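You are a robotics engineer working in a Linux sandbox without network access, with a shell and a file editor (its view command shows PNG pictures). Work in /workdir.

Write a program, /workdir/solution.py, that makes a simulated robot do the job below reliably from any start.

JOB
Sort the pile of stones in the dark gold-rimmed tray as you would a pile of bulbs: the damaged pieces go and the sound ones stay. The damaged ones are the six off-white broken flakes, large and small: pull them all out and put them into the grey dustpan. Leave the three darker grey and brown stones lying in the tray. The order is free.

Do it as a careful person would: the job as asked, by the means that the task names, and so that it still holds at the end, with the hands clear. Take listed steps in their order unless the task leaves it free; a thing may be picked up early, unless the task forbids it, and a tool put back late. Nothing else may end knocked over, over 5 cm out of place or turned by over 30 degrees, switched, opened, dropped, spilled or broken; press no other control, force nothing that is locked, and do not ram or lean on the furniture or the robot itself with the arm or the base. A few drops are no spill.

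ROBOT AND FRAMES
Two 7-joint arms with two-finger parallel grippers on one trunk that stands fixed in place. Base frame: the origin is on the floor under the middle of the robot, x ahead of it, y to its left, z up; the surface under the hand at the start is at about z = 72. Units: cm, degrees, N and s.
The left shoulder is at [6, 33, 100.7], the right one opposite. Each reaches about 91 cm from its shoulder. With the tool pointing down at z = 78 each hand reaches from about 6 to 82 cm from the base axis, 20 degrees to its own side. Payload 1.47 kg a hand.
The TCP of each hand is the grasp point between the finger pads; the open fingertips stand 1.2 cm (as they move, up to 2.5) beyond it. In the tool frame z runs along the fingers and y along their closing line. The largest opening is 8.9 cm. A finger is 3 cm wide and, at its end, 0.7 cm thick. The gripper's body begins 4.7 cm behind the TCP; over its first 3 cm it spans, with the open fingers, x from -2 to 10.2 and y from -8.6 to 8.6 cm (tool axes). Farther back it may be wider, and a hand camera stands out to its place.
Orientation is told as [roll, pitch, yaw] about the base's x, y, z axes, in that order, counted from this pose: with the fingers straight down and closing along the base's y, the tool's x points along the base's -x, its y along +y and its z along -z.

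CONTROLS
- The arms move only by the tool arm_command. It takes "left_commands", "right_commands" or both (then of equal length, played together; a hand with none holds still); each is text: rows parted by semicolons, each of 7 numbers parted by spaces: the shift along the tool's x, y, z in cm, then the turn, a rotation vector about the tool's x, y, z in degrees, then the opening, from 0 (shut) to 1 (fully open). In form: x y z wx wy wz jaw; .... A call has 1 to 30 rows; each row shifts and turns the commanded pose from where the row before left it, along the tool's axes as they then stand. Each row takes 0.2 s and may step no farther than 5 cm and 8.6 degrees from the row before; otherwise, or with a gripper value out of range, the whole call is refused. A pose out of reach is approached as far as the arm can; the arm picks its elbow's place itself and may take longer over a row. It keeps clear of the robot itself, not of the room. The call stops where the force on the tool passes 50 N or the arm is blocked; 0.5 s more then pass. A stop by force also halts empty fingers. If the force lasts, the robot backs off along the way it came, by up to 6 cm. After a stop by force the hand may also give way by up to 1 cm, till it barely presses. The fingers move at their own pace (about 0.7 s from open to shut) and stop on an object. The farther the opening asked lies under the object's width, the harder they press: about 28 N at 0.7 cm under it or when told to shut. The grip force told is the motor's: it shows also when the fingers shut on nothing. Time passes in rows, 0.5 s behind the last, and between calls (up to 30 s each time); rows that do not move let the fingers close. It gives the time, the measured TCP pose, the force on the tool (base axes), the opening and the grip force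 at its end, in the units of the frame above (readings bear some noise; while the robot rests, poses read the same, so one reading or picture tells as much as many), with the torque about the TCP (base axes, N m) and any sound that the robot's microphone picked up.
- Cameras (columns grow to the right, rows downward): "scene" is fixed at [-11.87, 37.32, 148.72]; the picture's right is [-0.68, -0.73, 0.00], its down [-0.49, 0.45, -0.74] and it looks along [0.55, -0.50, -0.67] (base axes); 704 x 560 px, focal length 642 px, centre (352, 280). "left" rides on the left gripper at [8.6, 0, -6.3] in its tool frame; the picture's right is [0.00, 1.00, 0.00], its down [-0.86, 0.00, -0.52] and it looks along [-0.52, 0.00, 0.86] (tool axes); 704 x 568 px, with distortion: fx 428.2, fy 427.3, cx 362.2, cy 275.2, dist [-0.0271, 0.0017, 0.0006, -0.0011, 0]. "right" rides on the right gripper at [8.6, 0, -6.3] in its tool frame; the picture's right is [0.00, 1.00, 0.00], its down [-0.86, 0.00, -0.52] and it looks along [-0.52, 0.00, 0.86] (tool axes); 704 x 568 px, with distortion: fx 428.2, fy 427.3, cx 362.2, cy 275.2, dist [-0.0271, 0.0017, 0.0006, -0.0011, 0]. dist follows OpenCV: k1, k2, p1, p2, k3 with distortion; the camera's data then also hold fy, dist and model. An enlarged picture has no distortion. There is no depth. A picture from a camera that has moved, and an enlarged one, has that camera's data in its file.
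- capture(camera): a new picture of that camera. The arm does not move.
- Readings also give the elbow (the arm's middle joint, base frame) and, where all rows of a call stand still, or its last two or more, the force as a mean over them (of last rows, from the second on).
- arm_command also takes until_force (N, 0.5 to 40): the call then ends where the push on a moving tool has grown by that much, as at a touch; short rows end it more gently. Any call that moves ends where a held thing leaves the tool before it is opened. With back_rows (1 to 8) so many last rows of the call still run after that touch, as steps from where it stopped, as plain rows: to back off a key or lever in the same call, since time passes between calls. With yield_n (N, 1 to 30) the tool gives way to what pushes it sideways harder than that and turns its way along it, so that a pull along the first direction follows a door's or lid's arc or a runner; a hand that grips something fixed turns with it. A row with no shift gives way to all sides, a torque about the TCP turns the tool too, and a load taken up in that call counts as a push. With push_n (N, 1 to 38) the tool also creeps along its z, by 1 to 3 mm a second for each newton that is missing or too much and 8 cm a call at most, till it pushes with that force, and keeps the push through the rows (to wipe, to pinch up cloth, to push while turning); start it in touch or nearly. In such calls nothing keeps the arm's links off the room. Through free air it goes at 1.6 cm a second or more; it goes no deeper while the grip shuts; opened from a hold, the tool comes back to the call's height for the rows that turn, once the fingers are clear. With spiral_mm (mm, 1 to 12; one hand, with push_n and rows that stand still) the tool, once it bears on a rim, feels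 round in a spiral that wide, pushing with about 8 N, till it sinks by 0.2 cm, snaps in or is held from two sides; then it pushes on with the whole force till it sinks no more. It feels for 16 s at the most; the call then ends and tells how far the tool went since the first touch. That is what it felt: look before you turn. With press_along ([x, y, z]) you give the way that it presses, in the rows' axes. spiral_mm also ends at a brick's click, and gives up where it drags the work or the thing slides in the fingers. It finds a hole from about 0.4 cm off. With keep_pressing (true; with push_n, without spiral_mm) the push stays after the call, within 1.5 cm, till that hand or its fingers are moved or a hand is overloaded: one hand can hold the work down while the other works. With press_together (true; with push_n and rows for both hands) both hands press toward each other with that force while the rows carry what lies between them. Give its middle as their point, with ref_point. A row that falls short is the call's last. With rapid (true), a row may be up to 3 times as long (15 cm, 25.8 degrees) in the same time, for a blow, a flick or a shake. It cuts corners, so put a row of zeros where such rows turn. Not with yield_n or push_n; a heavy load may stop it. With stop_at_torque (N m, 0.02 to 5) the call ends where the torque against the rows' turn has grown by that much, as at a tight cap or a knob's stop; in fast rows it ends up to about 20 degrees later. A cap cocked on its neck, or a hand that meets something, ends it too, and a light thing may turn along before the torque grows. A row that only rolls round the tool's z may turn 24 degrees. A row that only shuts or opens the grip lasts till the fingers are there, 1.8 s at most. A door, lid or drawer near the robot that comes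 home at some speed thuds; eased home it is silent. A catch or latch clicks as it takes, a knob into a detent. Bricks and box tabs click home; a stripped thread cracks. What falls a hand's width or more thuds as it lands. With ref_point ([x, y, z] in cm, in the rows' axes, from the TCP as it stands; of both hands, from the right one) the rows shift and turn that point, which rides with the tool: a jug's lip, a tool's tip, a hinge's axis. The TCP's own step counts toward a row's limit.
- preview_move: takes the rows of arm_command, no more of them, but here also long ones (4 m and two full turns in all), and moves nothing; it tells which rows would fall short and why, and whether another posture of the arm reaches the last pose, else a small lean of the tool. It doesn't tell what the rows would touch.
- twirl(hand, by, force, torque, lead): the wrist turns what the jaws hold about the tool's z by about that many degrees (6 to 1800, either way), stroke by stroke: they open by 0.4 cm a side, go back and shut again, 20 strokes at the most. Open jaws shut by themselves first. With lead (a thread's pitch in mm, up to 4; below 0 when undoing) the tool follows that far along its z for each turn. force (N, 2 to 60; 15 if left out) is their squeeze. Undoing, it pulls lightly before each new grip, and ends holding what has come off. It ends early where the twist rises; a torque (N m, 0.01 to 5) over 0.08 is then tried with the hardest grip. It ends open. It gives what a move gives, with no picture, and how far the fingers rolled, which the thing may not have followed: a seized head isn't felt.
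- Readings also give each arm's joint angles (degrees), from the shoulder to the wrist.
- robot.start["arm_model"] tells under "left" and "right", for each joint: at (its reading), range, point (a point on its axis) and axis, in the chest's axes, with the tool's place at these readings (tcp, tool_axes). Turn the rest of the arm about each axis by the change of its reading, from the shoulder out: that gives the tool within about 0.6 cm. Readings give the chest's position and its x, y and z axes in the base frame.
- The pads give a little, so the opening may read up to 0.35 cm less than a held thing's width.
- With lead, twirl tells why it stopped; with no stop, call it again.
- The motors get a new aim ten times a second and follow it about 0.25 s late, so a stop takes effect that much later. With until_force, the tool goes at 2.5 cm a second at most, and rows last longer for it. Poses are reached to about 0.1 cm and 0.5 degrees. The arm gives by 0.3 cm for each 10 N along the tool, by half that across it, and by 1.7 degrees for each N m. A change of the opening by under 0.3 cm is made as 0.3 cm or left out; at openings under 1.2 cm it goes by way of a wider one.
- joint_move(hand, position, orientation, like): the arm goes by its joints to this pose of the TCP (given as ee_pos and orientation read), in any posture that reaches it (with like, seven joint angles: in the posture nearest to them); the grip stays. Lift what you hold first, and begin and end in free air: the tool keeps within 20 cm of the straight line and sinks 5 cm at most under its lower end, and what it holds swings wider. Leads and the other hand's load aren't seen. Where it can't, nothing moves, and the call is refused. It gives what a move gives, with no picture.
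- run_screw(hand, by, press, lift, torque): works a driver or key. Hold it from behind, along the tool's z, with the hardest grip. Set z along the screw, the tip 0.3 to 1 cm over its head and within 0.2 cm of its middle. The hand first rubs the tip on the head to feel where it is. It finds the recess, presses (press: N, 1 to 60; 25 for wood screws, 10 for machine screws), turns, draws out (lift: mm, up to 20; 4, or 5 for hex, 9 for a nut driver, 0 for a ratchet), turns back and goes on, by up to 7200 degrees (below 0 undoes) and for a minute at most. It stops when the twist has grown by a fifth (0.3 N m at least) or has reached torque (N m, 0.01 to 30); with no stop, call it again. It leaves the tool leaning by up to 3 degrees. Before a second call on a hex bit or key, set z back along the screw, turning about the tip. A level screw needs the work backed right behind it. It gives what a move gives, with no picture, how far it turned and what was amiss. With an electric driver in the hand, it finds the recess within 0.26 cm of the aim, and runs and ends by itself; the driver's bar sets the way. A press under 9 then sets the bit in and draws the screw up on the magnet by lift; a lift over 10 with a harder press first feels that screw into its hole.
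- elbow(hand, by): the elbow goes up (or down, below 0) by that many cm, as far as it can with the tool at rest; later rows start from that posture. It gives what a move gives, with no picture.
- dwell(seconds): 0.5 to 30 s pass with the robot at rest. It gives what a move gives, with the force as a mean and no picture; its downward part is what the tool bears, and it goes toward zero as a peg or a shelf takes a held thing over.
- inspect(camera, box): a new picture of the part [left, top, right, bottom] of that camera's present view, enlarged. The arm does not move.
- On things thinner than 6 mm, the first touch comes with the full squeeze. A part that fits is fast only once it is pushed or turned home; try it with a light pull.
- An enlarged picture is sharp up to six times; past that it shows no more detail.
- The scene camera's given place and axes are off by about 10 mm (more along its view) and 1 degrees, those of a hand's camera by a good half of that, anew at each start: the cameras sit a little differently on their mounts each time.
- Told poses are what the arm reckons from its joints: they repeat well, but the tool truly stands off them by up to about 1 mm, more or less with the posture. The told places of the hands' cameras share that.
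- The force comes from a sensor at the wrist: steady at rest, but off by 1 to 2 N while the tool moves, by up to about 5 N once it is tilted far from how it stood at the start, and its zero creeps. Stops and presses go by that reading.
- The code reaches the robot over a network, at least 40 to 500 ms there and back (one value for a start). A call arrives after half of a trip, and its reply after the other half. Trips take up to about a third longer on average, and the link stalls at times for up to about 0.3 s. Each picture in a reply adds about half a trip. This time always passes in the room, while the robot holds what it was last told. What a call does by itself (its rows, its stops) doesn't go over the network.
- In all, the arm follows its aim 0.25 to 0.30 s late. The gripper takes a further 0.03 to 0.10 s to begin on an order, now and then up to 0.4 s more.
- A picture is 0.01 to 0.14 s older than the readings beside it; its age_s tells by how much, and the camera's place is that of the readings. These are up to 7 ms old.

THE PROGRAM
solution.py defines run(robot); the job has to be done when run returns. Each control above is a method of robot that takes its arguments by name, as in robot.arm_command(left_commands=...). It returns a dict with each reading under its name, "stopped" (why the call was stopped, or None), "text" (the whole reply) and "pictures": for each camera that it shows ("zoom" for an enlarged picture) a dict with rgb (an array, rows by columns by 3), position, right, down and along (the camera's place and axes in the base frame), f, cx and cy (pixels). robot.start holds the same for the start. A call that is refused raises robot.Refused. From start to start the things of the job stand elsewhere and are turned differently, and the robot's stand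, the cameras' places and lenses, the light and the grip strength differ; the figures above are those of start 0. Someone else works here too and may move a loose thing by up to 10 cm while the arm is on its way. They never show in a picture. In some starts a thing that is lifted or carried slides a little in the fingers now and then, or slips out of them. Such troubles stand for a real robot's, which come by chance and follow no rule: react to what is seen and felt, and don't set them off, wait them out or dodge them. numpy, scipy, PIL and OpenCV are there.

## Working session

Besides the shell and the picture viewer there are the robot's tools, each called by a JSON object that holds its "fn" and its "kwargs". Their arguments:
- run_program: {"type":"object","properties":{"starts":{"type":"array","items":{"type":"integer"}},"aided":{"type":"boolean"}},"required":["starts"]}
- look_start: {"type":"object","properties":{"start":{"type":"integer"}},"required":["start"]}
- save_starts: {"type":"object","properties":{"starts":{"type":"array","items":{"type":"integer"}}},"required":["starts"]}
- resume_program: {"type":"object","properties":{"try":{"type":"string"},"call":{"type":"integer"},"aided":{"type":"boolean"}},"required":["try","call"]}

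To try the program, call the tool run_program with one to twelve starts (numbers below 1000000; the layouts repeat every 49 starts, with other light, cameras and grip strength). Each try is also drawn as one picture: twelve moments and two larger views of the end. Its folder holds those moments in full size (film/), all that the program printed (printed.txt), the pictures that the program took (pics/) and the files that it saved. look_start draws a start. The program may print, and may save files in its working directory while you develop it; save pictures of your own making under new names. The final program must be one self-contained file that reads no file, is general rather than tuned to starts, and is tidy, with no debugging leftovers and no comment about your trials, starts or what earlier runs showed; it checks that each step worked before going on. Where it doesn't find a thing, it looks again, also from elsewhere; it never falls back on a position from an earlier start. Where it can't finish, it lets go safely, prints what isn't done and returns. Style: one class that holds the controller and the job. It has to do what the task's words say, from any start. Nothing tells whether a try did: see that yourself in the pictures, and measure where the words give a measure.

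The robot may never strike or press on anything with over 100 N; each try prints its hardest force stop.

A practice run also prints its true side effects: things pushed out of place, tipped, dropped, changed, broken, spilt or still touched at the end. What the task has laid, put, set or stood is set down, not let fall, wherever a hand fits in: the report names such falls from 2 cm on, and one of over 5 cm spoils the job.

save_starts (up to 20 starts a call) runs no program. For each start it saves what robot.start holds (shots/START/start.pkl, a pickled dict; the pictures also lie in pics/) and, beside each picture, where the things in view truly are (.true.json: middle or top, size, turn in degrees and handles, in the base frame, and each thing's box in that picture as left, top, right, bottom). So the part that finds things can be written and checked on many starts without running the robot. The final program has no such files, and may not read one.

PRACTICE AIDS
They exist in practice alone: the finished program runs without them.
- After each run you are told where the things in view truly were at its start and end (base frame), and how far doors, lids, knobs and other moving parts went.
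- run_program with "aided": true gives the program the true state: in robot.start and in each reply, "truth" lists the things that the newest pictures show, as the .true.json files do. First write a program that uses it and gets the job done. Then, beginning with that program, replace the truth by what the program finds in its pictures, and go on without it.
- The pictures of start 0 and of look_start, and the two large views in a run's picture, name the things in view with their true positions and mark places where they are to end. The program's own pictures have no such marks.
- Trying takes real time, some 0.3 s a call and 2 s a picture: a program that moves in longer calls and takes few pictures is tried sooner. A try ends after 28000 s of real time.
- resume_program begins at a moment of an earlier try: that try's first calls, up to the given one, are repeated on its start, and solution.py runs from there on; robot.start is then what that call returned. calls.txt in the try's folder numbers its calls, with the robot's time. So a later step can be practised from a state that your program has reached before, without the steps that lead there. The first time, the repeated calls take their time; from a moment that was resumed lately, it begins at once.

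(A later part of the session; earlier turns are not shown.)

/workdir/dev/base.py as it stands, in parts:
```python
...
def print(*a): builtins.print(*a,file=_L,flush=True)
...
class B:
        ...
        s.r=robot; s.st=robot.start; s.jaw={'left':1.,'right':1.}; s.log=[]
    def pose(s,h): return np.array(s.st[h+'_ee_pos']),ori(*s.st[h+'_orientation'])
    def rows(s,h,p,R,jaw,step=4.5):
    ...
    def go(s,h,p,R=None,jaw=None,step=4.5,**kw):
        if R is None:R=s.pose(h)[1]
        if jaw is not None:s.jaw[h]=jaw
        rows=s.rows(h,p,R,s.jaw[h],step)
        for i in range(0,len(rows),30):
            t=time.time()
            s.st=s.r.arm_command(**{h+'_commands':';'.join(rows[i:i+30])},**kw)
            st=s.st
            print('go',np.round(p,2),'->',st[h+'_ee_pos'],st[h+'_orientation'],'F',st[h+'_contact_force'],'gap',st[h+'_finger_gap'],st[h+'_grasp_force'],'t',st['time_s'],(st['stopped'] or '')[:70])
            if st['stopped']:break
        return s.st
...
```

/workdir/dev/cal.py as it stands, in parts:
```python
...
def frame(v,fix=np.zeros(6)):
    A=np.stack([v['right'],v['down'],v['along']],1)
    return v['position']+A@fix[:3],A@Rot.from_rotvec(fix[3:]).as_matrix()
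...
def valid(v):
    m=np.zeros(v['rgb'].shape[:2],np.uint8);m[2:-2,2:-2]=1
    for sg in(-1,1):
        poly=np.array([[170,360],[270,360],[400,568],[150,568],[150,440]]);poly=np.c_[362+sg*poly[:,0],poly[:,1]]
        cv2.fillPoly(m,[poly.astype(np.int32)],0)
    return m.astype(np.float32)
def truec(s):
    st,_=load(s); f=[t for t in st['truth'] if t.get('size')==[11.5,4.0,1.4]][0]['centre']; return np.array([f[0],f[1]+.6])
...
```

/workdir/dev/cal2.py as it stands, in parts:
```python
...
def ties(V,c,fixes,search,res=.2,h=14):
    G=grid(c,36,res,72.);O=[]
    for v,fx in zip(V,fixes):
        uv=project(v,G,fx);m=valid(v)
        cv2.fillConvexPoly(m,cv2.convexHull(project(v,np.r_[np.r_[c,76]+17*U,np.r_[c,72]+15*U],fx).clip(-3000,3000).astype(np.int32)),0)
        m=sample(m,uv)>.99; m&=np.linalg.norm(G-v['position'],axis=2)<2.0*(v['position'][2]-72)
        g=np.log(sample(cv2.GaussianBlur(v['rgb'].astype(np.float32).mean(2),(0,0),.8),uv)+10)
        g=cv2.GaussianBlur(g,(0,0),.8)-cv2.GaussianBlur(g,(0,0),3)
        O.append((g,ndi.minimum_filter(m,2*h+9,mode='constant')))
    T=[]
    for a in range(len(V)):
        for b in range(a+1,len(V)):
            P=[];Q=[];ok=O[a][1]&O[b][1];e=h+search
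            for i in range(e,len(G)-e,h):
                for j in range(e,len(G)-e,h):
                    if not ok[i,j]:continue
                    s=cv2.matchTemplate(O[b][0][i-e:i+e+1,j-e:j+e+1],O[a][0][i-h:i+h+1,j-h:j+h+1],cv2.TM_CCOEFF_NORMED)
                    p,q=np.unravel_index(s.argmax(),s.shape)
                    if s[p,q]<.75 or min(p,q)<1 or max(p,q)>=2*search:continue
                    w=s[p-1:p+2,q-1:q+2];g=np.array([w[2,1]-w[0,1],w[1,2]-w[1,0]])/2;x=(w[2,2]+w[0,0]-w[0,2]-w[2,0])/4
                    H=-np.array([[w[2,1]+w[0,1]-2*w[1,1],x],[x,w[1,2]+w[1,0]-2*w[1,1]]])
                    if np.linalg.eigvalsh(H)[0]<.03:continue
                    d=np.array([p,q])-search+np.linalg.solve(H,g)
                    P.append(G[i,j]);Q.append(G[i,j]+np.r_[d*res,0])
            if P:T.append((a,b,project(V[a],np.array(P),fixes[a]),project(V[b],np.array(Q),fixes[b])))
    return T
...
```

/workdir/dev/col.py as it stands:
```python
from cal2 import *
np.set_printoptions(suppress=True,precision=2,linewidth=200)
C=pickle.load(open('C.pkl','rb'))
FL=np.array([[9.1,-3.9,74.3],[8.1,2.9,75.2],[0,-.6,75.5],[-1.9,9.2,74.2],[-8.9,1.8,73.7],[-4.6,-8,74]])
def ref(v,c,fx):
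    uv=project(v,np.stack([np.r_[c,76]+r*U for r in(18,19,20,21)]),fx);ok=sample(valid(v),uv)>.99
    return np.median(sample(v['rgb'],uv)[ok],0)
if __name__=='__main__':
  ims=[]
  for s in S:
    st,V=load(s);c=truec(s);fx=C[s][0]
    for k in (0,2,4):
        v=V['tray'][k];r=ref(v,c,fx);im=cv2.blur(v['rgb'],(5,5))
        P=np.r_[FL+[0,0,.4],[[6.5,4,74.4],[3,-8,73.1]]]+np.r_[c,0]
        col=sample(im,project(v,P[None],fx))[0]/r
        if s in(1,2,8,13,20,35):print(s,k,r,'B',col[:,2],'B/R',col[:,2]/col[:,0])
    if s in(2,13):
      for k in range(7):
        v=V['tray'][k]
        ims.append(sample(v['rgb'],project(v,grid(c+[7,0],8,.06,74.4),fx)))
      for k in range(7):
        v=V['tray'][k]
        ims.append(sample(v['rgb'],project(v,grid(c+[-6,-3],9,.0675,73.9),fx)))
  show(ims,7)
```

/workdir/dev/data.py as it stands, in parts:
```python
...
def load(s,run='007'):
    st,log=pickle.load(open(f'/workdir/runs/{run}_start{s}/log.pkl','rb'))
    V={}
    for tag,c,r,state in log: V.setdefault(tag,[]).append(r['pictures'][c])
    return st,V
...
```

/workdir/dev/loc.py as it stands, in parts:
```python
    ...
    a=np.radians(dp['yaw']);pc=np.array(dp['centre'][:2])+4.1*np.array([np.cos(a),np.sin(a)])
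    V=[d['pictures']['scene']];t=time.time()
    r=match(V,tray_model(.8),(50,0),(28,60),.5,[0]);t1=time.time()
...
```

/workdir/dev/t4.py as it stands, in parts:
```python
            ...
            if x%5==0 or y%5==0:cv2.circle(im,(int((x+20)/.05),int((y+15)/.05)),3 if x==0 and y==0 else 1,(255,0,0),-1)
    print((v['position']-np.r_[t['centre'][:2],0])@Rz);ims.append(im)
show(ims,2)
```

```bash
cd /workdir && cat > dev/main.py <<'E'
"""Move the six off-white flakes from the gold-rimmed tray into the dustpan.

Lengths are cm in the base frame. A pose of the hand is (x, y, z, yaw, lean x, lean y), the lean
being the horizontal part of the tool's backward direction per unit of height. A place of the
tray or the pan is (x, y, yaw). A flake is its girdle: the closed 3-D line round its widest part.
"""
from itertools import combinations
from types import SimpleNamespace

import cv2
import numpy as np
from scipy import ndimage
from scipy.optimize import least_squares
from scipy.spatial import ConvexHull, cKDTree
from scipy.spatial.transform import Rotation

FLAKES = 6
TABLE = 72.0
CARRY = TABLE + 5.3                       # underside of a carried flake: over rim and pan walls
TRAVEL = TABLE + 18.0

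SHOULDER = np.array([6.0, -33.0, 100.7])
ARM, HAND, WRIST_OFFSET = 63.0, 24.7, 7.6
MAX_GAP, FINGER_WIDTH, FINGER_THICKNESS = 8.89, 3.0, 0.7
LEFT_REST = (27.0, 49.0, 112.0, 0.0, 0.0, 0.0)

# The tray's inside: radius against height over the table.
TRAY_R = (10.3, 11.15, 12.2, 12.7, 13.2, 13.65, 14.13, 16.1)
TRAY_H = (1.1, 1.27, 1.47, 1.59, 1.81, 2.16, 2.61, 4.2)
# The pan, from the middle of its floor, with x toward the lip.
PAN_HALF, LIP_END, HANDLE_END = np.array([8.5, 12.0]), 12.8, -21.0
PAN_FLOOR, PAN_WALL, HANDLE_TOP = 0.3, 4.6, 6.4


# ---------------------------------------------------------------- geometry

def turn(yaw):
    return Rotation.from_euler("z", yaw, degrees=True).as_matrix()


def circle(count):
    angle = np.arange(count) * 2 * np.pi / count
    return np.c_[np.cos(angle), np.sin(angle)]


def lattice(*axes):
    return np.stack(np.meshgrid(*axes, indexing="ij"), -1)


def at_height(xy, z):
    return np.concatenate([xy, np.full(xy.shape[:-1] + (1,), z)], -1)


def to_base(place, xy):
    return xy @ turn(place[2])[:2, :2].T + place[:2]


def to_local(place, xy):
    return (xy - place[:2]) @ turn(place[2])[:2, :2]


def bearing(point):
    """Direction from the right shoulder to a point, in degrees."""
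    return np.degrees(np.arctan2(point[1] - SHOULDER[1], point[0] - SHOULDER[0]))


def wrist_yaw(yaw, point, period):
    """The equivalent yaw that lies nearest to the middle of the right wrist's range."""
    middle = bearing(point) - 180
    return middle + (yaw - middle + period / 2) % period - period / 2


def tilt(lean):
    size = np.hypot(*lean) + 1e-12
    return Rotation.from_rotvec(np.array([-lean[1], lean[0], 0]) * np.arctan(size) / size).as_matrix()


def tool_axes(pose):
    return tilt(pose[4:]) @ turn(pose[3]) @ np.diag([-1.0, 1.0, -1.0])


def backed(pose, distance):
    """The pose drawn back along the fingers."""
    return np.r_[pose[:3] - distance * tool_axes(pose)[:, 2], pose[3:]]


def in_reach(pose):
    along = tool_axes(pose)[:, 2]
    span = pose[:3] - HAND * along - SHOULDER
    return np.hypot(np.linalg.norm(np.cross(span, along)) - WRIST_OFFSET, span @ along) < ARM


def tip_length(gap):
    """How far the fingertips stand beyond the TCP; they swing on an arc."""
    return np.sqrt(5.5 ** 2 - (gap / 2 - 0.93) ** 2) - 2.95


def fingertips(gap, margin=0.0):
    """Points that cover the ends of both fingers, in the tool's x and y."""
    side = gap / 2 + np.linspace(0, FINGER_THICKNESS + margin, 3)
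    half = FINGER_WIDTH / 2 + margin
    return lattice(np.linspace(-half, half, 9), np.r_[-side, side]).reshape(-1, 2)


def outside(polygon, xy):
    """Signed distance of points from the sides of a polygon's convex hull."""
    sides = ConvexHull(polygon[:, :2]).equations
    return (xy @ sides[:, :2].T + sides[:, 2]).max(-1)


# ---------------------------------------------------------------- pictures

def make_view(picture, mount):
    """A picture with its lens, its usable pixels and a (shared) correction of its camera's mount."""
    rgb = cv2.GaussianBlur(picture["rgb"].astype(np.float32), (0, 0), 0.7)
    usable = np.zeros(rgb.shape[:2], np.float32)
    usable[2:-2, 2:-2] = 1
    lens = np.array([[picture["f"], 0, picture["cx"]],
                     [0, picture.get("fy", picture["f"]), picture["cy"]], [0, 0, 1.0]])
    return SimpleNamespace(
        rgb=rgb, usable=usable, lens=lens, dist=np.array(picture.get("dist", np.zeros(5)), float),
        position=np.array(picture["position"]), mount=mount,
        axes=np.stack([picture["right"], picture["down"], picture["along"]], 1))


def camera(view, mount=None):
    mount = view.mount if mount is None else mount
    return view.position + view.axes @ mount[:3], view.axes @ Rotation.from_rotvec(mount[3:]).as_matrix()


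def project(view, points):
    origin, axes = camera(view)
    local = (points - origin) @ axes
    x, y = (local[..., i] / np.maximum(local[..., 2], 0.1) for i in (0, 1))
    k1, k2, p1, p2, k3 = view.dist
    r = np.minimum(x * x + y * y, 3)
    gain = 1 + r * (k1 + r * (k2 + r * k3))
    x, y = x * gain + 2 * p1 * x * y + p2 * (r + 2 * x * x), y * gain + p1 * (r + 2 * y * y) + 2 * p2 * x * y
    return np.stack([x, y], -1) * view.lens.diagonal()[:2] + view.lens[:2, 2]


def onto_table(view, pixels, mount):
    origin, axes = camera(view, mount)
    rays = at_height(cv2.undistortPoints(pixels[:, None], view.lens, view.dist)[:, 0], 1.0) @ axes.T
    return origin[:2] + rays[:, :2] * (TABLE - origin[2]) / rays[:, 2:]


def sample(image, pixels):
    flat = pixels.astype(np.float32).reshape(len(pixels), -1, 2)
    return cv2.remap(image, flat, None, cv2.INTER_LINEAR).reshape(pixels.shape[:-1] + image.shape[2:])


def cover(view, points):
    """Mask of the pixels that the convex hull of some points covers."""
    mask = np.zeros(view.usable.shape, np.uint8)
    pixels = np.rint(project(view, points)).clip(-5000, 5000).astype(np.int32)
    return cv2.fillConvexPoly(mask, cv2.convexHull(pixels), 1) > 0


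def table_ties(views, tray, search, step=0.2, half=14):
    """Pixels of the same specks of the table in each pair of views."""
    span = np.arange(-36, 36, step)
    plane = at_height(lattice(span, span) + tray[:2], TABLE)
    hidden = np.r_[at_height(tray[:2] + 17 * circle(36), TABLE + 4), at_height(tray[:2] + 15 * circle(36), TABLE)]
    maps = []
    for view in views:
        pixels = project(view, plane)
        seen = sample(view.usable * ~cover(view, hidden), pixels) > 0.99
        seen &= np.linalg.norm(plane - view.position, axis=2) < 2 * (view.position[2] - TABLE)
        grey = np.log(sample(view.rgb.mean(2), pixels) + 10)
        maps.append((view, cv2.GaussianBlur(grey, (0, 0), 0.8) - cv2.GaussianBlur(grey, (0, 0), 3),
                     ndimage.minimum_filter(seen, 2 * half + 9, mode="constant")))
    wide = half + search
    spots = lattice(*[np.arange(wide, len(span) - wide, half)] * 2).reshape(-1, 2)
    ties = []
    for (view_a, map_a, seen_a), (view_b, map_b, seen_b) in combinations(maps, 2):
        pairs = []
        for i, j in spots[(seen_a & seen_b)[tuple(spots.T)]]:
            fit = cv2.matchTemplate(map_b[i - wide:i + wide + 1, j - wide:j + wide + 1],
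                                    map_a[i - half:i + half + 1, j - half:j + half + 1], cv2.TM_CCOEFF_NORMED)
            p, q = np.unravel_index(fit.argmax(), fit.shape)
            if fit[p, q] < 0.75 or min(p, q) < 1 or max(p, q) >= 2 * search:
                continue
            w = fit[p - 1:p + 2, q - 1:q + 2]
            twist = (w[0, 2] + w[2, 0] - w[0, 0] - w[2, 2]) / 4
            bend = np.array([[2 * w[1, 1] - w[0, 1] - w[2, 1], twist], [twist, 2 * w[1, 1] - w[1, 0] - w[1, 2]]])
            if np.linalg.eigvalsh(bend)[0] > 0.03:
                peak = np.linalg.solve(bend, [(w[2, 1] - w[0, 1]) / 2, (w[1, 2] - w[1, 0]) / 2])
                pairs.append([plane[i, j], plane[i, j] + np.r_[(peak + (p, q) - search) * step, 0]])
        if pairs:
            pairs = np.array(pairs)
            ties.append((view_a, project(view_a, pairs[:, 0]), view_b, project(view_b, pairs[:, 1])))
    return ties


def fit_mount(ties, guess):
    """The shift and turn of the hand camera that brings the ties together on the table."""
    def misfit(mount):
        gaps = [(onto_table(a, p, mount) - onto_table(b, q, mount)).ravel() / 0.05 for a, p, b, q in ties]
        return np.concatenate(gaps + [mount[:3] / 0.2, mount[3:] / 0.004])
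    return least_squares(misfit, guess, loss="soft_l1", x_scale=[1, 1, 1, 0.02, 0.02, 0.02]).x


# ---------------------------------------------------------------- finding the tray and the pan

BRIGHTER, WARMER = 0, 1


def tray_pattern(blur):
    """Contrasts that mark the tray: (height, kind, full contrast, weight, points, than points)."""
    ring, rim, top = circle(36), TRAY_R[-1] - 0.05, TRAY_H[-1] - 0.1
    return [(top, WARMER, 0.25, 1.0, ring * (rim - min(blur, 0.5)), ring * (rim + blur)),
            (top, WARMER, 0.25, 0.5, ring * (rim - 0.45), ring * (rim - 1.8)),
            (top, BRIGHTER, 0.5, 0.5, ring * (rim + 1.5), ring * (rim - 1.8))]


def pan_pattern(blur):
    """Contrasts that mark the pan: its dark lip, and its cold grey body and handle."""
    def across(x):
        return np.c_[np.full(10, x), np.linspace(-10.5, 10.5, 10)]

    def sides(xs, y):
        return lattice(xs, (-y, y)).reshape(-1, 2)

    front, side = PAN_HALF
    lip, body, handle = (9.6, 10.6, 11.6), (-4.0, 1.0, 6.0), (-19.0, -15.5, -12.0)
    return [(PAN_FLOOR, BRIGHTER, 0.5, 1.0, across(LIP_END + blur), across(LIP_END - blur)),
            (PAN_FLOOR, BRIGHTER, 0.5, 1.0, across(front - blur), across(front + blur)),
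            (PAN_FLOOR, BRIGHTER, 0.5, 1.0, sides(lip, side + blur), sides(lip, side - blur)),
            (PAN_FLOOR, WARMER, 0.1, 0.7, across(LIP_END + 2), across(front - 1)),
            (PAN_WALL, WARMER, 0.1, 0.7, sides(body, side + 3), sides(body, side - 1.5)),
            (PAN_WALL, WARMER, 0.1, 0.5, sides(handle, 3.0), sides(handle, 0.0))]


def match(views, pattern, middle, span, step, yaws):
    """The place near middle where the views show the pattern best, and its score (1 at most)."""
    pad, count = int(22 / step), [int(s / step) for s in span]
    plane = lattice(*[middle[i] + step * np.arange(-count[i] - pad, count[i] + pad + 1) for i in (0, 1)])
    layers = {}
    for height in {contrast[0] for contrast in pattern}:
        pixels = [project(view, at_height(plane, TABLE + height)) for view in views]
        level = np.log(np.array([sample(view.rgb, p) for view, p in zip(views, pixels)]) + 8)
        seen = np.array([sample(view.usable, p) for view, p in zip(views, pixels)])
        layers[height] = np.array([level[..., 1], level[..., 0] - level[..., 2], seen])
    results = []
    for yaw in yaws:
        score = 0
        for height, kind, full, weight, *points in pattern:
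            total = number = 0
            for pair in zip(*[np.rint(p @ turn(yaw)[:2, :2].T / step).astype(int) + pad for p in points]):
                a, b = (layers[height][..., i:i + 2 * count[0] + 1, j:j + 2 * count[1] + 1] for i, j in pair)
                seen = a[2] * b[2] > 0.99
                total += (np.tanh(1.5 * (a[kind] - b[kind]) / full) * seen).sum(0)
                number += seen.sum(0)
            score += weight * total / np.maximum(number, 0.8 * len(points[0]))
        i, j = np.unravel_index(score.argmax(), score.shape)
        results.append((np.r_[plane[i + pad, j + pad], yaw], score[i, j] / sum(c[3] for c in pattern)))
    return max(results, key=lambda result: result[1])


def locate(views, pattern, middle=(52, 0), span=(30, 62)):
    """Match a pattern coarsely over a stretch of the table, then finely."""
    turns = pattern is pan_pattern
    place, _ = match(views, pattern(1.2), middle, span, 1.0 if turns else 0.5, range(0, 360, 8) if turns else [0])
    fine = place[2] + np.arange(-6, 7, 1.5) if turns else [0]
    return match(views, pattern(0.5 if turns else 0.25), place, (2, 2), 0.25 if turns else 0.1, fine)


# ---------------------------------------------------------------- finding flakes

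def paleness_in_tray(view, tray):
    """Blue level against the table round the tray, with glare and gold put down."""
    around = at_height(np.array([tray[:2] + radius * circle(90) for radius in (18, 19, 20, 21)]), TABLE + 4)
    pixels = project(view, around)
    colours = sample(view.rgb, pixels)[sample(view.usable, pixels) > 0.99]
    relative = view.rgb / np.median(colours, 0)
    coldness = relative[..., 2] / (relative[..., 0] + 0.01)
    foreign = (coldness < 0.75) | (coldness > 1.12) | (view.rgb[..., 2] > 245)
    return np.where(foreign, np.minimum(relative[..., 2], 0.9), relative[..., 2])


def pale_bodies(views, maps, space, possible, level):
    """Clumps of those points of a space that look pale in every view."""
    values = []
    for view, pale in zip(views, maps):
        pixels = project(view, space)
        values.append(np.where(sample(view.usable, pixels) > 0.99, sample(pale, pixels), np.inf))
    values = np.sort(values, 0)
    solid = possible & np.isfinite(values[2]) & (values[0] + values[1] > 2 * level)
    labels, _ = ndimage.label(ndimage.binary_opening(solid, np.ones((2, 2, 2))))
    return [space[labels == i] for i in np.flatnonzero(np.bincount(labels.ravel()) > 80) if i]


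def silhouette(view, pale, body):
    """Pixels of the pale patch that a body lies in, or None where it is not wholly in view."""
    if sample(view.usable, project(view, body)).min() < 0.99:
        return None
    core = cover(view, body)
    scale = view.lens[0, 0] / ((body.mean(0) - view.position) @ view.axes[:, 2])
    distance = cv2.distanceTransform(np.uint8(~core), cv2.DIST_L2, 3) / scale
    level = np.median(pale[core])
    around = pale[(distance > 0.3) & (distance < 0.8) & (pale < 0.75 * level)]
    ground = np.percentile(around, 80) if len(around) else 0.6 * level
    patch = (pale > max(0.75 * ground + 0.25 * level, 0.55 * level)) & (distance < 0.9)
    labels, _ = ndimage.label(cv2.morphologyEx(np.uint8(patch), cv2.MORPH_OPEN, np.ones((3, 3))))
    votes = np.bincount(labels[core], minlength=2)[1:]
    return np.argwhere(labels == votes.argmax() + 1)[:, ::-1] if votes.any() else None


def girdle(views, maps, body):
    """Carve a body by its silhouettes and trace the widest line round it."""
    space = lattice(*[np.arange(low - 0.8, high + 0.8, 0.08) for low, high in zip(body.min(0), body.max(0))])
    space = space.reshape(-1, 3)
    for view, pale in zip(views, maps):
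        patch = silhouette(view, pale, body)
        if patch is not None:
            mask = cv2.fillConvexPoly(np.zeros(pale.shape, np.uint8), cv2.convexHull(patch.astype(np.int32)), 1)
            column, row = np.rint(project(view, space)).astype(int).T
            space = space[mask[row.clip(0, len(mask) - 1), column.clip(0, mask.shape[1] - 1)] > 0]
    if len(space) < len(body):
        space = body
    corners = []
    for direction in circle(36):
        extent = space[:, :2] @ direction
        corners.append(space[extent > extent.max() - 0.08].mean(0) + np.r_[0.18 * direction, 0])
    corners = np.array(corners + corners[:1])
    length = np.r_[0, np.cumsum(np.linalg.norm(np.diff(corners[:, :2], axis=0), axis=1))]
    return np.array([np.interp(np.arange(0, length[-1], 0.1), length, c) for c in corners.T]).T


# ---------------------------------------------------------------- planning a grip

def contacts(flake, yaw, offset):
    """Where upright pads meet a flake, and how badly (in radians) its sides slant between them."""
    local = (flake - flake.mean(0)) @ turn(yaw)
    across = np.abs(local[:, 0] - offset) - FINGER_WIDTH / 2
    points, spans, slant = [], [], 0.0
    for side in (-1, 1):
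        extent = side * local[:, 1]
        farthest = extent[across < -0.2].max()
        touching = (across < -0.2) & (extent > farthest - 0.12)
        points.append([offset, side * farthest, np.percentile(local[touching, 2], 75)])
        spans.append(local[touching, 0])
        slant += (extent[across < 0.3].max() - farthest) / 0.5
    shear = max(0, spans[0].min() - spans[1].max(), spans[1].min() - spans[0].max())
    return np.array(points) @ turn(yaw).T + flake.mean(0), slant + shear / (points[1][1] - points[0][1])


def bite(pose, gap, points):
    """How far the fingertips reach past the lower of two points of contact."""
    return tip_length(gap) - ((points - pose[:3]) @ tool_axes(pose)[:, 2]).max()


class FlakeSorter:
    """Controls the right arm and does the job with it."""

    def __init__(self, robot):
        self.robot = robot
        self.state = robot.start
        self.opening = MAX_GAP
        self.mount = np.zeros(6)
        self.tray = self.pan = None
        self.flakes = []          # seen, and not yet in the pan
        self.laid = []            # outlines of the flakes in the pan, in its frame
        self.bumps = []           # where the fingers came down on something unseen
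        self.misses = []          # poses of grips that did not hold

    # ------------------------------------------------------------ moving

    def pose(self, hand="right"):
        position = self.state[hand + "_ee_pos"]
        axes = Rotation.from_euler("xyz", self.state[hand + "_orientation"], degrees=True).as_matrix()
        lean = axes[:2, 2] / axes[2, 2]
        level = tilt(lean).T @ axes
        yaw = np.degrees(np.arctan2(level[1, 0], level[0, 0]))
        return np.r_[position, wrist_yaw(yaw, position, 360) if hand == "right" else yaw, lean]

    def gap(self):
        return self.state["right_finger_gap"]

    def holding(self):
        return self.gap() > 0.6 and self.state["right_grasp_force"] > 5

    def move(self, goal, opening=None, step=4.5, hand="right", **options):
        """Go straight to a pose, easing in and out. Tells whether the hand got there unstopped."""
        if opening is not None:
            self.opening = min(opening, MAX_GAP)
        start = self.pose(hand)
        way = goal - start
        angle = np.hypot(way[3], np.degrees(np.hypot(*way[4:])))
        count = int(max(np.linalg.norm(way[:3]) / step, angle / 7.5)) + 1
        pace = np.r_[0, np.convolve(np.ones(count), np.ones(3))]
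        poses = start + np.outer(np.cumsum(pace) / pace.sum(), way)
        rows = []
        for a, b in zip(poses, poses[1:]):
            spin = Rotation.from_matrix(tool_axes(a).T @ tool_axes(b)).as_rotvec(degrees=True)
            rows.append(" ".join(f"{v:.4f}" for v in (*(b - a)[:3] @ tool_axes(a), *spin, self.opening / MAX_GAP)))
        for first in range(0, len(rows), 30):
            self.state = self.robot.arm_command(**{hand + "_commands": ";".join(rows[first:first + 30])}, **options)
            if self.state["stopped"]:
                return False
        return np.linalg.norm((self.pose(hand) - goal)[:3]) < 0.7

    def rise(self, height, **options):
        pose = self.pose()
        return pose[2] > height - 0.3 or self.move(np.r_[pose[:2], height, pose[3:]], **options)

    def feel(self, distance):
        """Advance along the fingers till they touch something; tells whether they did."""
        self.move(backed(self.pose(), -distance), step=0.2, until_force=2.0)
        return bool(self.state["stopped"])

    def raise_elbow(self):
        """Bring the right arm to its elbow-up posture, in which the wrist has its whole range."""
        joints = self.state["right_joint angles"]
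        if abs(joints[2]) < 30 and abs(joints[0] - bearing(self.pose())) < 25:
            return
        self.rise(TRAVEL + 6)
        pose = self.pose()
        aim = bearing(pose)
        yaw = np.clip(pose[3], aim - 330, aim - 30)
        position = at_height(to_base(np.r_[SHOULDER[:2], aim], np.array([50.0, 0])), TRAVEL + 10)
        try:
            self.state = self.robot.joint_move(hand="right", position=position.tolist(), orientation=[0, 0, yaw],
                                               like=[aim, 6, 0, 108, 0, 66, aim - 180 - yaw])
        except self.robot.Refused:
            self.state = self.robot.elbow(hand="right", by=20)

    # ------------------------------------------------------------ looking

    def look(self):
        """A view from the right hand, without the pixels that its fingers hide."""
        view = make_view(self.robot.capture(camera="right")["pictures"]["right"], self.mount)
        pose, gap = self.pose(), self.gap()
        tip = tip_length(gap) + 0.4
        finger = np.array([(x, gap / 2 + y, z) for x in (-2.1, 2.1)
                           for y, z in ((-0.5, tip), (1.3, tip), (-0.5, -4.7), (5.5, -4.7), (3.5, tip - 4))])
        for side in (-1, 1):
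            view.usable[cover(view, pose[:3] + finger * (1, side, 1) @ tool_axes(pose).T)] = 0
        return view

    def look_scene(self):
        return make_view(self.robot.capture(camera="scene")["pictures"]["scene"], np.zeros(6))

    def look_round(self, middle, sides, height=23.0):
        """Views of a spot from several sides (degrees from the side away from the shoulder)."""
        self.rise(TRAVEL)
        self.raise_elbow()
        here = self.pose()
        views = []
        for side in sorted(sides, reverse=bool(here[3] > bearing(here) - 180)):
            yaw = bearing(middle) - 180 + side
            span = to_base(np.r_[middle[:2], yaw], np.array([7 - 0.53 * height, 0])) - SHOULDER[:2]
            outward = span / np.linalg.norm(span)
            pose = np.r_[SHOULDER[:2] + outward * np.clip(np.linalg.norm(span), 28, 72), TABLE + height, yaw, 0, 0]
            while not in_reach(pose):
                pose -= np.r_[0.2 * outward, 0, 0, 0.02 * outward]
            self.move(pose, MAX_GAP)
            views.append(self.look())
        return views

    def find(self, pattern, guess, sides, height, least):
        """The place of the tray or the pan, and views of it; looks from elsewhere where it isn't seen."""
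        for attempt in range(4):
            if guess is None:
                wide = [self.look_scene()]
                if attempt > 1:
                    wide = [self.look_round(spot, (0,), 38)[0] for spot in ((45, -42), (48, -18), (42, 8))]
                guess = locate(wide, pattern)[0]
            views = self.look_round(guess, sides, height)
            place, score = locate(views, pattern, guess, (16, 16))
            if score > least and np.linalg.norm((place - guess)[:2]) < 6:
                return place, views
            guess = place if score > least else None
        raise RuntimeError("the tray or the dustpan was not found")

    def find_pan(self):
        self.pan, views = self.find(pan_pattern, self.pan, (-90, 90), 32, 0.65)
        return views

    def survey_tray(self, other_views=()):
        """Find the tray and the flakes in it; with other views given, calibrate the camera first."""
        self.tray, views = self.find(tray_pattern, self.tray, np.linspace(-150, 150, 6), 23, 0.35)
        if other_views:
            for search in (14, 3):
                self.mount[:] = fit_mount(table_ties(views + other_views, self.tray, search), self.mount)
            self.tray = locate(views, tray_pattern, self.tray, (3, 3))[0]
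        span = np.arange(-15.4, 15.5, 0.2)
        space = lattice(self.tray[0] + span, self.tray[1] + span, TABLE + np.arange(1.1, 5, 0.2))
        radius = np.linalg.norm(space[..., :2] - self.tray[:2], axis=-1)
        possible = (radius < 15.2) & (space[..., 2] > TABLE + np.interp(radius, TRAY_R, TRAY_H))
        maps = [paleness_in_tray(view, self.tray) for view in views]
        self.flakes = [girdle(views, maps, body) for body in pale_bodies(views, maps, space, possible, 1.08)]

    # ------------------------------------------------------------ picking

    def ground(self, flake):
        """A function that tells how high things stand round a flake."""
        span = np.arange(-9, 9, 0.1)
        corner = flake.mean(0)[:2] + span[0]
        xy = lattice(span, span) + flake.mean(0)[:2]
        height = TABLE + np.interp(np.linalg.norm(xy - self.tray[:2], axis=-1), TRAY_R, TRAY_H)
        for other in self.flakes:
            if other is not flake:
                height[outside(other, xy) < 0.15] = other[:, 2].max() + 0.6
        for bump in self.bumps:
            height = np.where(outside(bump, xy) < 0, np.maximum(height, bump[:, 2].min()), height)
        return lambda points: ndimage.map_coordinates(height, ((points - corner) / 0.1).T, order=1, mode="nearest")

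    def plan_grip(self, flake):
        """The best way to take a flake: deep under its girdle, square to its sides, near its middle."""
        ground = self.ground(flake)
        grips = []
        for yaw in wrist_yaw(np.arange(0, 180, 7.5), flake.mean(0), 180):
            for offset in (-1.2, -0.6, 0, 0.6, 1.2):
                points, slant = contacts(flake, yaw, offset)
                width = np.linalg.norm((points[1] - points[0])[:2])
                opening = min(width + 0.8, MAX_GAP)
                if opening < width + 0.6:
                    continue
                for pitch, roll in lattice((-0.15, -0.07, 0, 0.07, 0.15), np.linspace(-0.15, 0.15, 7)).reshape(-1, 2):
                    pose = np.r_[points.mean(0), yaw, turn(yaw)[:2, :2] @ (pitch, roll)]
                    tips = pose[:3] + fingertips(opening, 0.1) @ tool_axes(pose)[:, :2].T
                    room = (tips[:, 2] - ground(tips[:, :2])).min()
                    pose = backed(pose, tip_length(opening) - min(room, 0.7))
                    depth = bite(pose, opening, points)
                    score = (min(depth, 0.45) - 0.5 * slant - 0.12 * abs(offset) - 0.02 * width
                             - 0.4 * abs(roll) - 1.5 * abs(pitch))
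                    for miss in self.misses:
                        alike = np.cos(np.radians(yaw - miss[3])) ** 8
                        score -= 0.3 * alike * (np.linalg.norm((pose - miss)[:2]) < 2)
                    grips.append(SimpleNamespace(score=score, pose=pose, opening=opening, width=width,
                                                 points=points, depth=depth))
        grips.sort(key=lambda grip: -grip.score)
        return next((grip for grip in grips if in_reach(backed(grip.pose, 4))), None)

    def seat_fingers(self, flake):
        """Bring the open fingers down round a flake; where they land too high, try another way."""
        for attempt in range(4):
            grip = self.plan_grip(flake)
            if grip is None:
                return None
            self.move(backed(grip.pose, 7), grip.opening)
            self.move(backed(grip.pose, 2.2), step=2)
            self.feel(2.2 + np.clip(0.7 - grip.depth, 0, 0.4))
            pose = self.pose()
            if bite(pose, self.gap(), grip.points) > min(grip.depth - 0.25, -0.05) or attempt == 3:
                return grip
            tips = backed(pose, -tip_length(self.gap()))[:3] + fingertips(self.gap()) @ tool_axes(pose)[:, :2].T
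            first = fingertips(self.gap())[:, 1] < 0
            self.bumps += [tips[first], tips[~first]]
            self.move(backed(grip.pose, 7), step=2)

    def pick(self, flake):
        """Grip a flake and lift it a little. Gives the pose it was taken in, or None if it isn't held."""
        grip = self.seat_fingers(flake)
        if grip is None:
            return None
        pose = backed(self.pose(), max(0, tip_length(grip.width) - tip_length(self.gap()) - 0.05))
        self.move(pose, grip.width - 0.3)
        self.move(pose, 0)
        pose, gap = self.pose(), self.gap()
        if self.holding() and self.move(backed(pose, 1.5), step=0.5) and self.holding() and gap - self.gap() < 0.3:
            return pose
        self.misses.append(pose)
        if self.holding():
            self.feel(1.5)
        self.move(self.pose(), grip.opening)
        return None

    # ------------------------------------------------------------ placing

    def plan_spot(self, outline, taken):
        """A pose over the pan where the held flake and the opening fingers have room."""
        step = 0.25
        floor = lattice(*[np.arange(-half, half + step, step) for half in PAN_HALF])
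        walls = (PAN_HALF - np.abs(floor)).min(-1)
        free = np.min([outside(other, floor) for other in self.laid] + [walls + 9], 0)
        body = np.concatenate([outline.mean(0) + size * (outline[::4] - outline.mean(0)) for size in (0.3, 0.65, 1)])
        high_walls = np.minimum(floor[..., 0] + PAN_HALF[0], PAN_HALF[1] - np.abs(floor[..., 1]))
        parts = ((body, np.minimum(free, walls - 0.5)),
                 (fingertips(self.gap() + 0.8), np.minimum(free + 0.5, high_walls - 1.5)))
        spots = floor[::2, ::2].reshape(-1, 2)
        options = []
        for yaw in wrist_yaw(self.pan[2] + np.arange(0, 360, 15), self.pan, 360):
            if abs(yaw - bearing(self.pan) + 180) > 130:
                continue
            spin = turn(yaw - self.pan[2])[:2, :2].T
            room = np.min([sample(np.float32(clear), ((spots[:, None] + points @ spin + PAN_HALF) / step)[..., ::-1]).min(1)
                           for points, clear in parts], 0)
            reach = spots + (body @ spin).max(0)
            score = 20 * np.minimum(room, 1.1) - reach[:, 0] - 0.3 * reach[:, 1]
            for i in np.argsort(-score)[:20]:
                lean = turn(yaw - taken[3])[:2, :2] @ taken[4:]
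                options.append((score[i], np.r_[to_base(self.pan, spots[i]), self.pose()[2], yaw, lean]))
        options.sort(key=lambda option: -option[0])
        return next((pose for _, pose in options if in_reach(pose)), options[0][1])

    def deliver(self, flake, taken):
        """Carry the held flake low to the pan and set it down. Tells whether it got there."""
        outline = to_local(taken[[0, 1, 3]], flake[:, :2])
        hang = max(taken[2] - flake[:, 2].min() + 0.3, tip_length(self.gap()))
        self.rise(CARRY + hang, step=1)
        goal = self.plan_spot(outline, taken)
        handle = to_base(self.pan, np.linspace((HANDLE_END, 0), (-PAN_HALF[0], 0), 10))
        if cKDTree(handle).query(np.linspace(taken[:2], goal[:2], 40))[0].min() < np.abs(outline).max() + 3:
            goal[2] = TABLE + HANDLE_TOP + 1 + hang
        if not (self.holding() and self.rise(goal[2], step=1) and self.move(goal, step=2.5) and self.holding()):
            return False
        self.move(np.r_[goal[:2], TABLE + hang - 1.5, goal[3:]], step=0.3, until_force=2.0)
        pose = self.pose()
        self.laid.append(to_local(self.pan, to_base(pose[[0, 1, 3]], outline)))
        self.move(backed(pose, 0.1), self.gap() + 0.9)
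        self.rise(TRAVEL - 4, step=2)
        return True

    # ------------------------------------------------------------ the job

    def run(self):
        self.move(np.array(LEFT_REST), hand="left")
        self.tray = locate([self.look_scene()], tray_pattern)[0]
        self.survey_tray([self.look()] + self.find_pan())
        for _ in range(12):
            if not self.flakes:
                break
            flake = max(self.flakes, key=lambda f: f[:, 2].mean())
            self.raise_elbow()
            taken = self.pick(flake)
            self.flakes = [other for other in self.flakes if other is not flake]
            if taken is None or not self.deliver(flake, taken):
                self.survey_tray()


def run(robot):
    FlakeSorter(robot).run()
E
cat > dev/t5.py <<'E'
from col import *
import main as M
for s in S:
    st,V=load(s);c=truec(s);t=time.process_time()
    mount=np.zeros(6)
    def mk(p):
        v=M.make_view(p,mount);v.usable=valid(p);return v
    tv=[mk(p) for k,p in enumerate(V['tray']) if k!=3];pv=[mk(p) for p in V['pan']]
    dp=[t for t in st['truth'] if t['name']=='dustpan'][0];a=np.radians(dp['yaw']);pc=np.array(dp['centre'][:2])+4.1*np.array([np.cos(a),np.sin(a)])
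    J=M.FlakeSorter(M.SimpleNamespace(start=st))
    tr,sc=M.locate(tv,M.tray_pattern,c+1,(16,16));J.find=lambda *a:(tr,tv)
    p,ps=M.locate([pv[0],pv[3]],M.pan_pattern,pc+3,(16,16))
    J.survey_tray([mk(st['pictures']['right']),pv[0],pv[3]])
    print(s,'tray',tr[:2]-c,'%.2f'%sc,J.tray[:2]-c,'pan',p[:2]-pc,(p[2]-dp['yaw']+180)%360-180,'%.2f'%ps,'t %.1f'%(time.process_time()-t))
E
sed -i 's/^    J=M.FlakeSorter(M.SimpleNamespace(start=st))/    J=M.FlakeSorter(M.SimpleNamespace(start=st));J.mount=mount/' dev/t5.py
cat >> dev/t5.py <<'E'
    t=time.process_time()
    J.flakes.sort(key=lambda f:-f[:,2].mean())
    while J.flakes:
        f=J.flakes[0];m=f.mean(0)-np.r_[c,0];i=np.linalg.norm(FL[:,:2]-m[:2],axis=1).argmin()
        g=J.plan_grip(f);J.flakes.pop(0)
        if s in(1,8,13) or np.linalg.norm(FL[i,:2]-m[:2])>1 or i in(0,):print('   ',i,m-FL[i],'az %.0f'%((g.pose[3]+90)%180),g.pose[:2]-f.mean(0)[:2],g.pose[4:],'w %.2f depth %.2f score %.2f'%(g.width,g.depth,g.score))
print('t %.1f'%(time.process_time()-t))
E
cd dev; python t5.py
```

```text
1 tray [ 0.2 -0.3] 0.47 [ 0.2 -0.1] pan [-0.75  0.  ] -0.5 0.78 t 2.0
    2 [-0.04  0.13 -0.18] az 172 [ 0.02 -0.  ] [0. 0.] w 3.74 depth 0.59 score 0.34
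    1 [ 0.19 -0.51 -0.29] az 0 [-0.09  0.  ] [0. 0.] w 2.03 depth 0.51 score 0.41
    0 [ 0.01 -0.26  0.06] az 75 [0.01 0.05] [0. 0.] w 4.45 depth 0.47 score 0.36
    5 [-0.14  0.13 -0.1 ] az 135 [ 0.03 -0.03] [0. 0.] w 4.03 depth 0.61 score 0.37
    3 [ 0.16 -0.07 -0.4 ] az 30 [ 0.31 -0.52] [-0.04 -0.03] w 6.95 depth 0.43 score 0.19
    4 [ 0.07 -0.03 -0.01] az 172 [ 0.16 -0.02] [ 0.05 -0.01] w 3.39 depth 0.41 score 0.32
2 tray [ 0.2 -0.2] 0.41 [0.  0.1] pan [ 0.5  -0.25] -1.0 0.72 t 1.9
    0 [-0.16 -0.06  0.  ] az 52 [-0.03 -0.05] [0. 0.] w 4.41 depth 0.56 score 0.36
5 tray [-0.3  0. ] 0.75 [-0.1  0. ] pan [-0.25  0.5 ] 0.0 0.87 t 2.0
    0 [-0.27 -0.14  0.06] az 75 [0.01 0.04] [0. 0.] w 4.48 depth 0.48 score 0.36
7 tray [0.  0.2] 0.82 [0.1 0.1] pan [0.75 0.25] -1.5 0.84 t 1.8
    0 [-0.01 -0.04 -0.02] az 98 [ 0.   -0.04] [ 0.01 -0.05] w 4.30 depth 0.46 score 0.34
8 tray [-0.4 -0.4] 0.56 [-0.1  0. ] pan [-1.  -0.5] 0.5 0.76 t 1.8
    2 [-0.23  0.17 -0.46] az 173 [ 0.02 -0.  ] [0. 0.] w 3.75 depth 0.66 score 0.35
    1 [ 0.05 -0.48 -0.45] az 180 [-0.08  0.  ] [0. 0.] w 2.04 depth 0.53 score 0.41
    0 [-0.15 -0.2  -0.09] az 52 [-0.03 -0.04] [0. 0.] w 4.51 depth 0.58 score 0.36
    5 [-0.36  0.11 -0.2 ] az 135 [ 0.02 -0.02] [0. 0.] w 4.01 depth 0.50 score 0.37
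    3 [-0.01  0.06 -0.62] az 15 [ 0.39 -1.14] [0. 0.] w 7.29 depth 0.29 score -0.01
    4 [-0.18  0.02 -0.16] az 180 [0.24 0.  ] [ 0.1 -0. ] w 3.16 depth 0.22 score 0.11
13 tray [-0.9 -0.5] 0.30 [0.1 0.1] pan [ 0.25 -0.75] -2.0 0.64 t 1.9
    2 [-0.09  0.26 -0.25] az 172 [-0.  0.] [0. 0.] w 3.73 depth 0.66 score 0.33
    1 [ 0.11 -0.37 -0.24] az 7 [-0.04 -0.01] [0. 0.] w 2.01 depth 0.46 score 0.40
    0 [-0.07 -0.07  0.1 ] az 52 [-0.03 -0.04] [0. 0.] w 4.43 depth 0.57 score 0.36
    5 [-0.16  0.23 -0.04] az 135 [ 0.05 -0.05] [0. 0.] w 3.89 depth 0.59 score 0.37
    3 [ 0.12  0.04 -0.4 ] az 15 [0.11 0.03] [0. 0.] w 7.20 depth 0.39 score 0.24
    4 [ 0.06  0.09 -0.02] az 172 [ 0.12 -0.02] [ 0.05 -0.01] w 3.35 depth 0.43 score 0.28
15 tray [0.1 0. ] 0.52 [0.2 0. ] pan [-0.25  0.5 ] 0.0 0.82 t 1.9
    0 [-0.04 -0.19  0.07] az 75 [0.01 0.03] [0. 0.] w 4.52 depth 0.45 score 0.36
20 tray [-0.1  0.3] 0.77 [-0.1  0.2] pan [0.25 0.  ] 1.0 0.79 t 1.9
    0 [-0.13  0.01 -0.19] az 68 [-0.01 -0.01] [0. 0.] w 4.52 depth 0.47 score 0.36
27 tray [-0.1 -0.3] 0.40 [0.1 0.2] pan [0.  0.5] -0.5 0.68 t 1.9
    0 [-0.08  0.   -0.  ] az 60 [0. 0.] [0. 0.] w 4.55 depth 0.53 score 0.36
35 tray [-0.5  0. ] 0.38 [0.  0.2] pan [ 0.   -0.25] 0.5 0.69 t 2.0
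    0 [-0.15  0.06  0.02] az 90 [ 0.   -0.04] [ 0.   -0.05] w 4.43 depth 0.52 score 0.34
t 3.4
```

```bash
cd /workdir && python - <<'E'
s=open('dev/main.py').read()
s=s.replace('''    flat = pixels.astype(np.float32).reshape(len(pixels), -1, 2)
    return cv2.remap(image, flat, None, cv2.INTER_LINEAR).reshape(pixels.shape[:-1] + image.shape[2:])
''','''    """An image's values at any array of pixels; zero outside it."""
    count = pixels.size // 2
    values = cv2.remap(image, np.resize(np.float32(pixels), (count // 512 + 1, 512, 2)), None, cv2.INTER_LINEAR)
    return np.concatenate(values)[:count].reshape(pixels.shape[:-1] + image.shape[2:])
''')
s=s.replace('''    place, _ = match(views, pattern(1.2)''','''    place, score = match(views, pattern(1.2)''').replace('''0.25 if turns else 0.1, fine)
''','''0.25 if turns else 0.1, fine)[0], score
''')
s=s.replace("32, 0.65)","32, 0.55)").replace("23, 0.35)","23, 0.25)")
open('dev/main.py','w').write(s)
E
cat > dev/trace.py <<'E'


# ---- dev tracing
import time as _time, pickle as _pickle
np.set_printoptions(suppress=True,precision=2,linewidth=250)
_L=open('log.txt','w');_D=[0];_N=[0];_EV=[]
def _log(*a): print('  '*_D[0]+' '.join(str(x) for x in a),file=_L,flush=True)
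def _fmt(x):
    if isinstance(x,np.ndarray): return str(x) if x.size<=6 else 'mean'+str(x.reshape(-1,x.shape[-1]).mean(0))
    if isinstance(x,SimpleNamespace): return 'v%s'%getattr(x,'n','') if hasattr(x,'rgb') else '{'+' '.join(k+'='+_fmt(v) for k,v in vars(x).items() if k!='points')+'}'
    if isinstance(x,(list,tuple)): return '('+','.join(_fmt(v) for v in x)+')'
    if isinstance(x,float) or isinstance(x,np.floating): return '%.2f'%x
    return getattr(x,'__name__',None) or str(x)
def _wrap(name,f,meth=True):
    def g(*a,**k):
        args=' '.join([_fmt(x) for x in a[meth:]]+[n+'='+_fmt(v) for n,v in k.items()])
        if name=='move':
            r=f(*a,**k);st=a[0].state;h=k.get('hand','right')
            _log('#%d'%_N[0],'move',args,'->',r,a[0].pose(h),'F',st[h+'_contact_force'],'gap',st[h+'_finger_gap'],st[h+'_grasp_force'],'t',st['time_s'],(st['stopped'] or '')[30:75])
            return r
        if name in('look','look_scene'):
            r=f(*a,**k);r.n=_N[0];_log('#%d'%_N[0],name)
            d=dict(vars(r));d['rgb']=cv2.imencode('.png',np.uint8(np.rint(r.rgb)))[1];d['usable']=cv2.imencode('.png',np.uint8(r.usable))[1]
            d.update(tray=a[0].tray,pan=a[0].pan,pose=a[0].pose(),gap=a[0].gap(),flakes=a[0].flakes,truth=_EV[-1] if _EV else None)
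            _pickle.dump(d,open('v%03d.pkl'%_N[0],'wb'));return r
        _log(name,args);_D[0]+=1;t=_time.process_time()
        try: r=f(*a,**k)
        finally: _D[0]-=1
        _log('=',name,_fmt(r),'cpu %.1f'%(_time.process_time()-t))
        if name.startswith('survey'): _log('   flakes',_fmt(a[0].flakes),'tray',a[0].tray,'mount',a[0].mount*[1,1,1,57,57,57])
        return r
    return g
for _n,_f in list(vars(FlakeSorter).items()):
    if callable(_f) and _n not in('__init__','pose','gap','holding','rise','feel','ground','raise_elbow','floor','place_of','surface'): setattr(FlakeSorter,_n,_wrap(_n,_f))
locate=_wrap('locate',locate,False)
class _R:
    def __init__(s,r): s.r=r;s.start=r.start;s.Refused=r.Refused
    def __getattr__(s,n):
        def g(**k):
            _N[0]+=1;r=getattr(s.r,n)(**k)
            if 'truth' in r:_EV[:]=[r['truth']]
            if n not in('arm_command','capture'):_log('#%d'%_N[0],n,r.get('right_joint angles'))
            return r
        return g
def run(robot):
    FlakeSorter(_R(robot)).run()
E
cat dev/main.py dev/trace.py > solution.py
```

```text
(no output)
```

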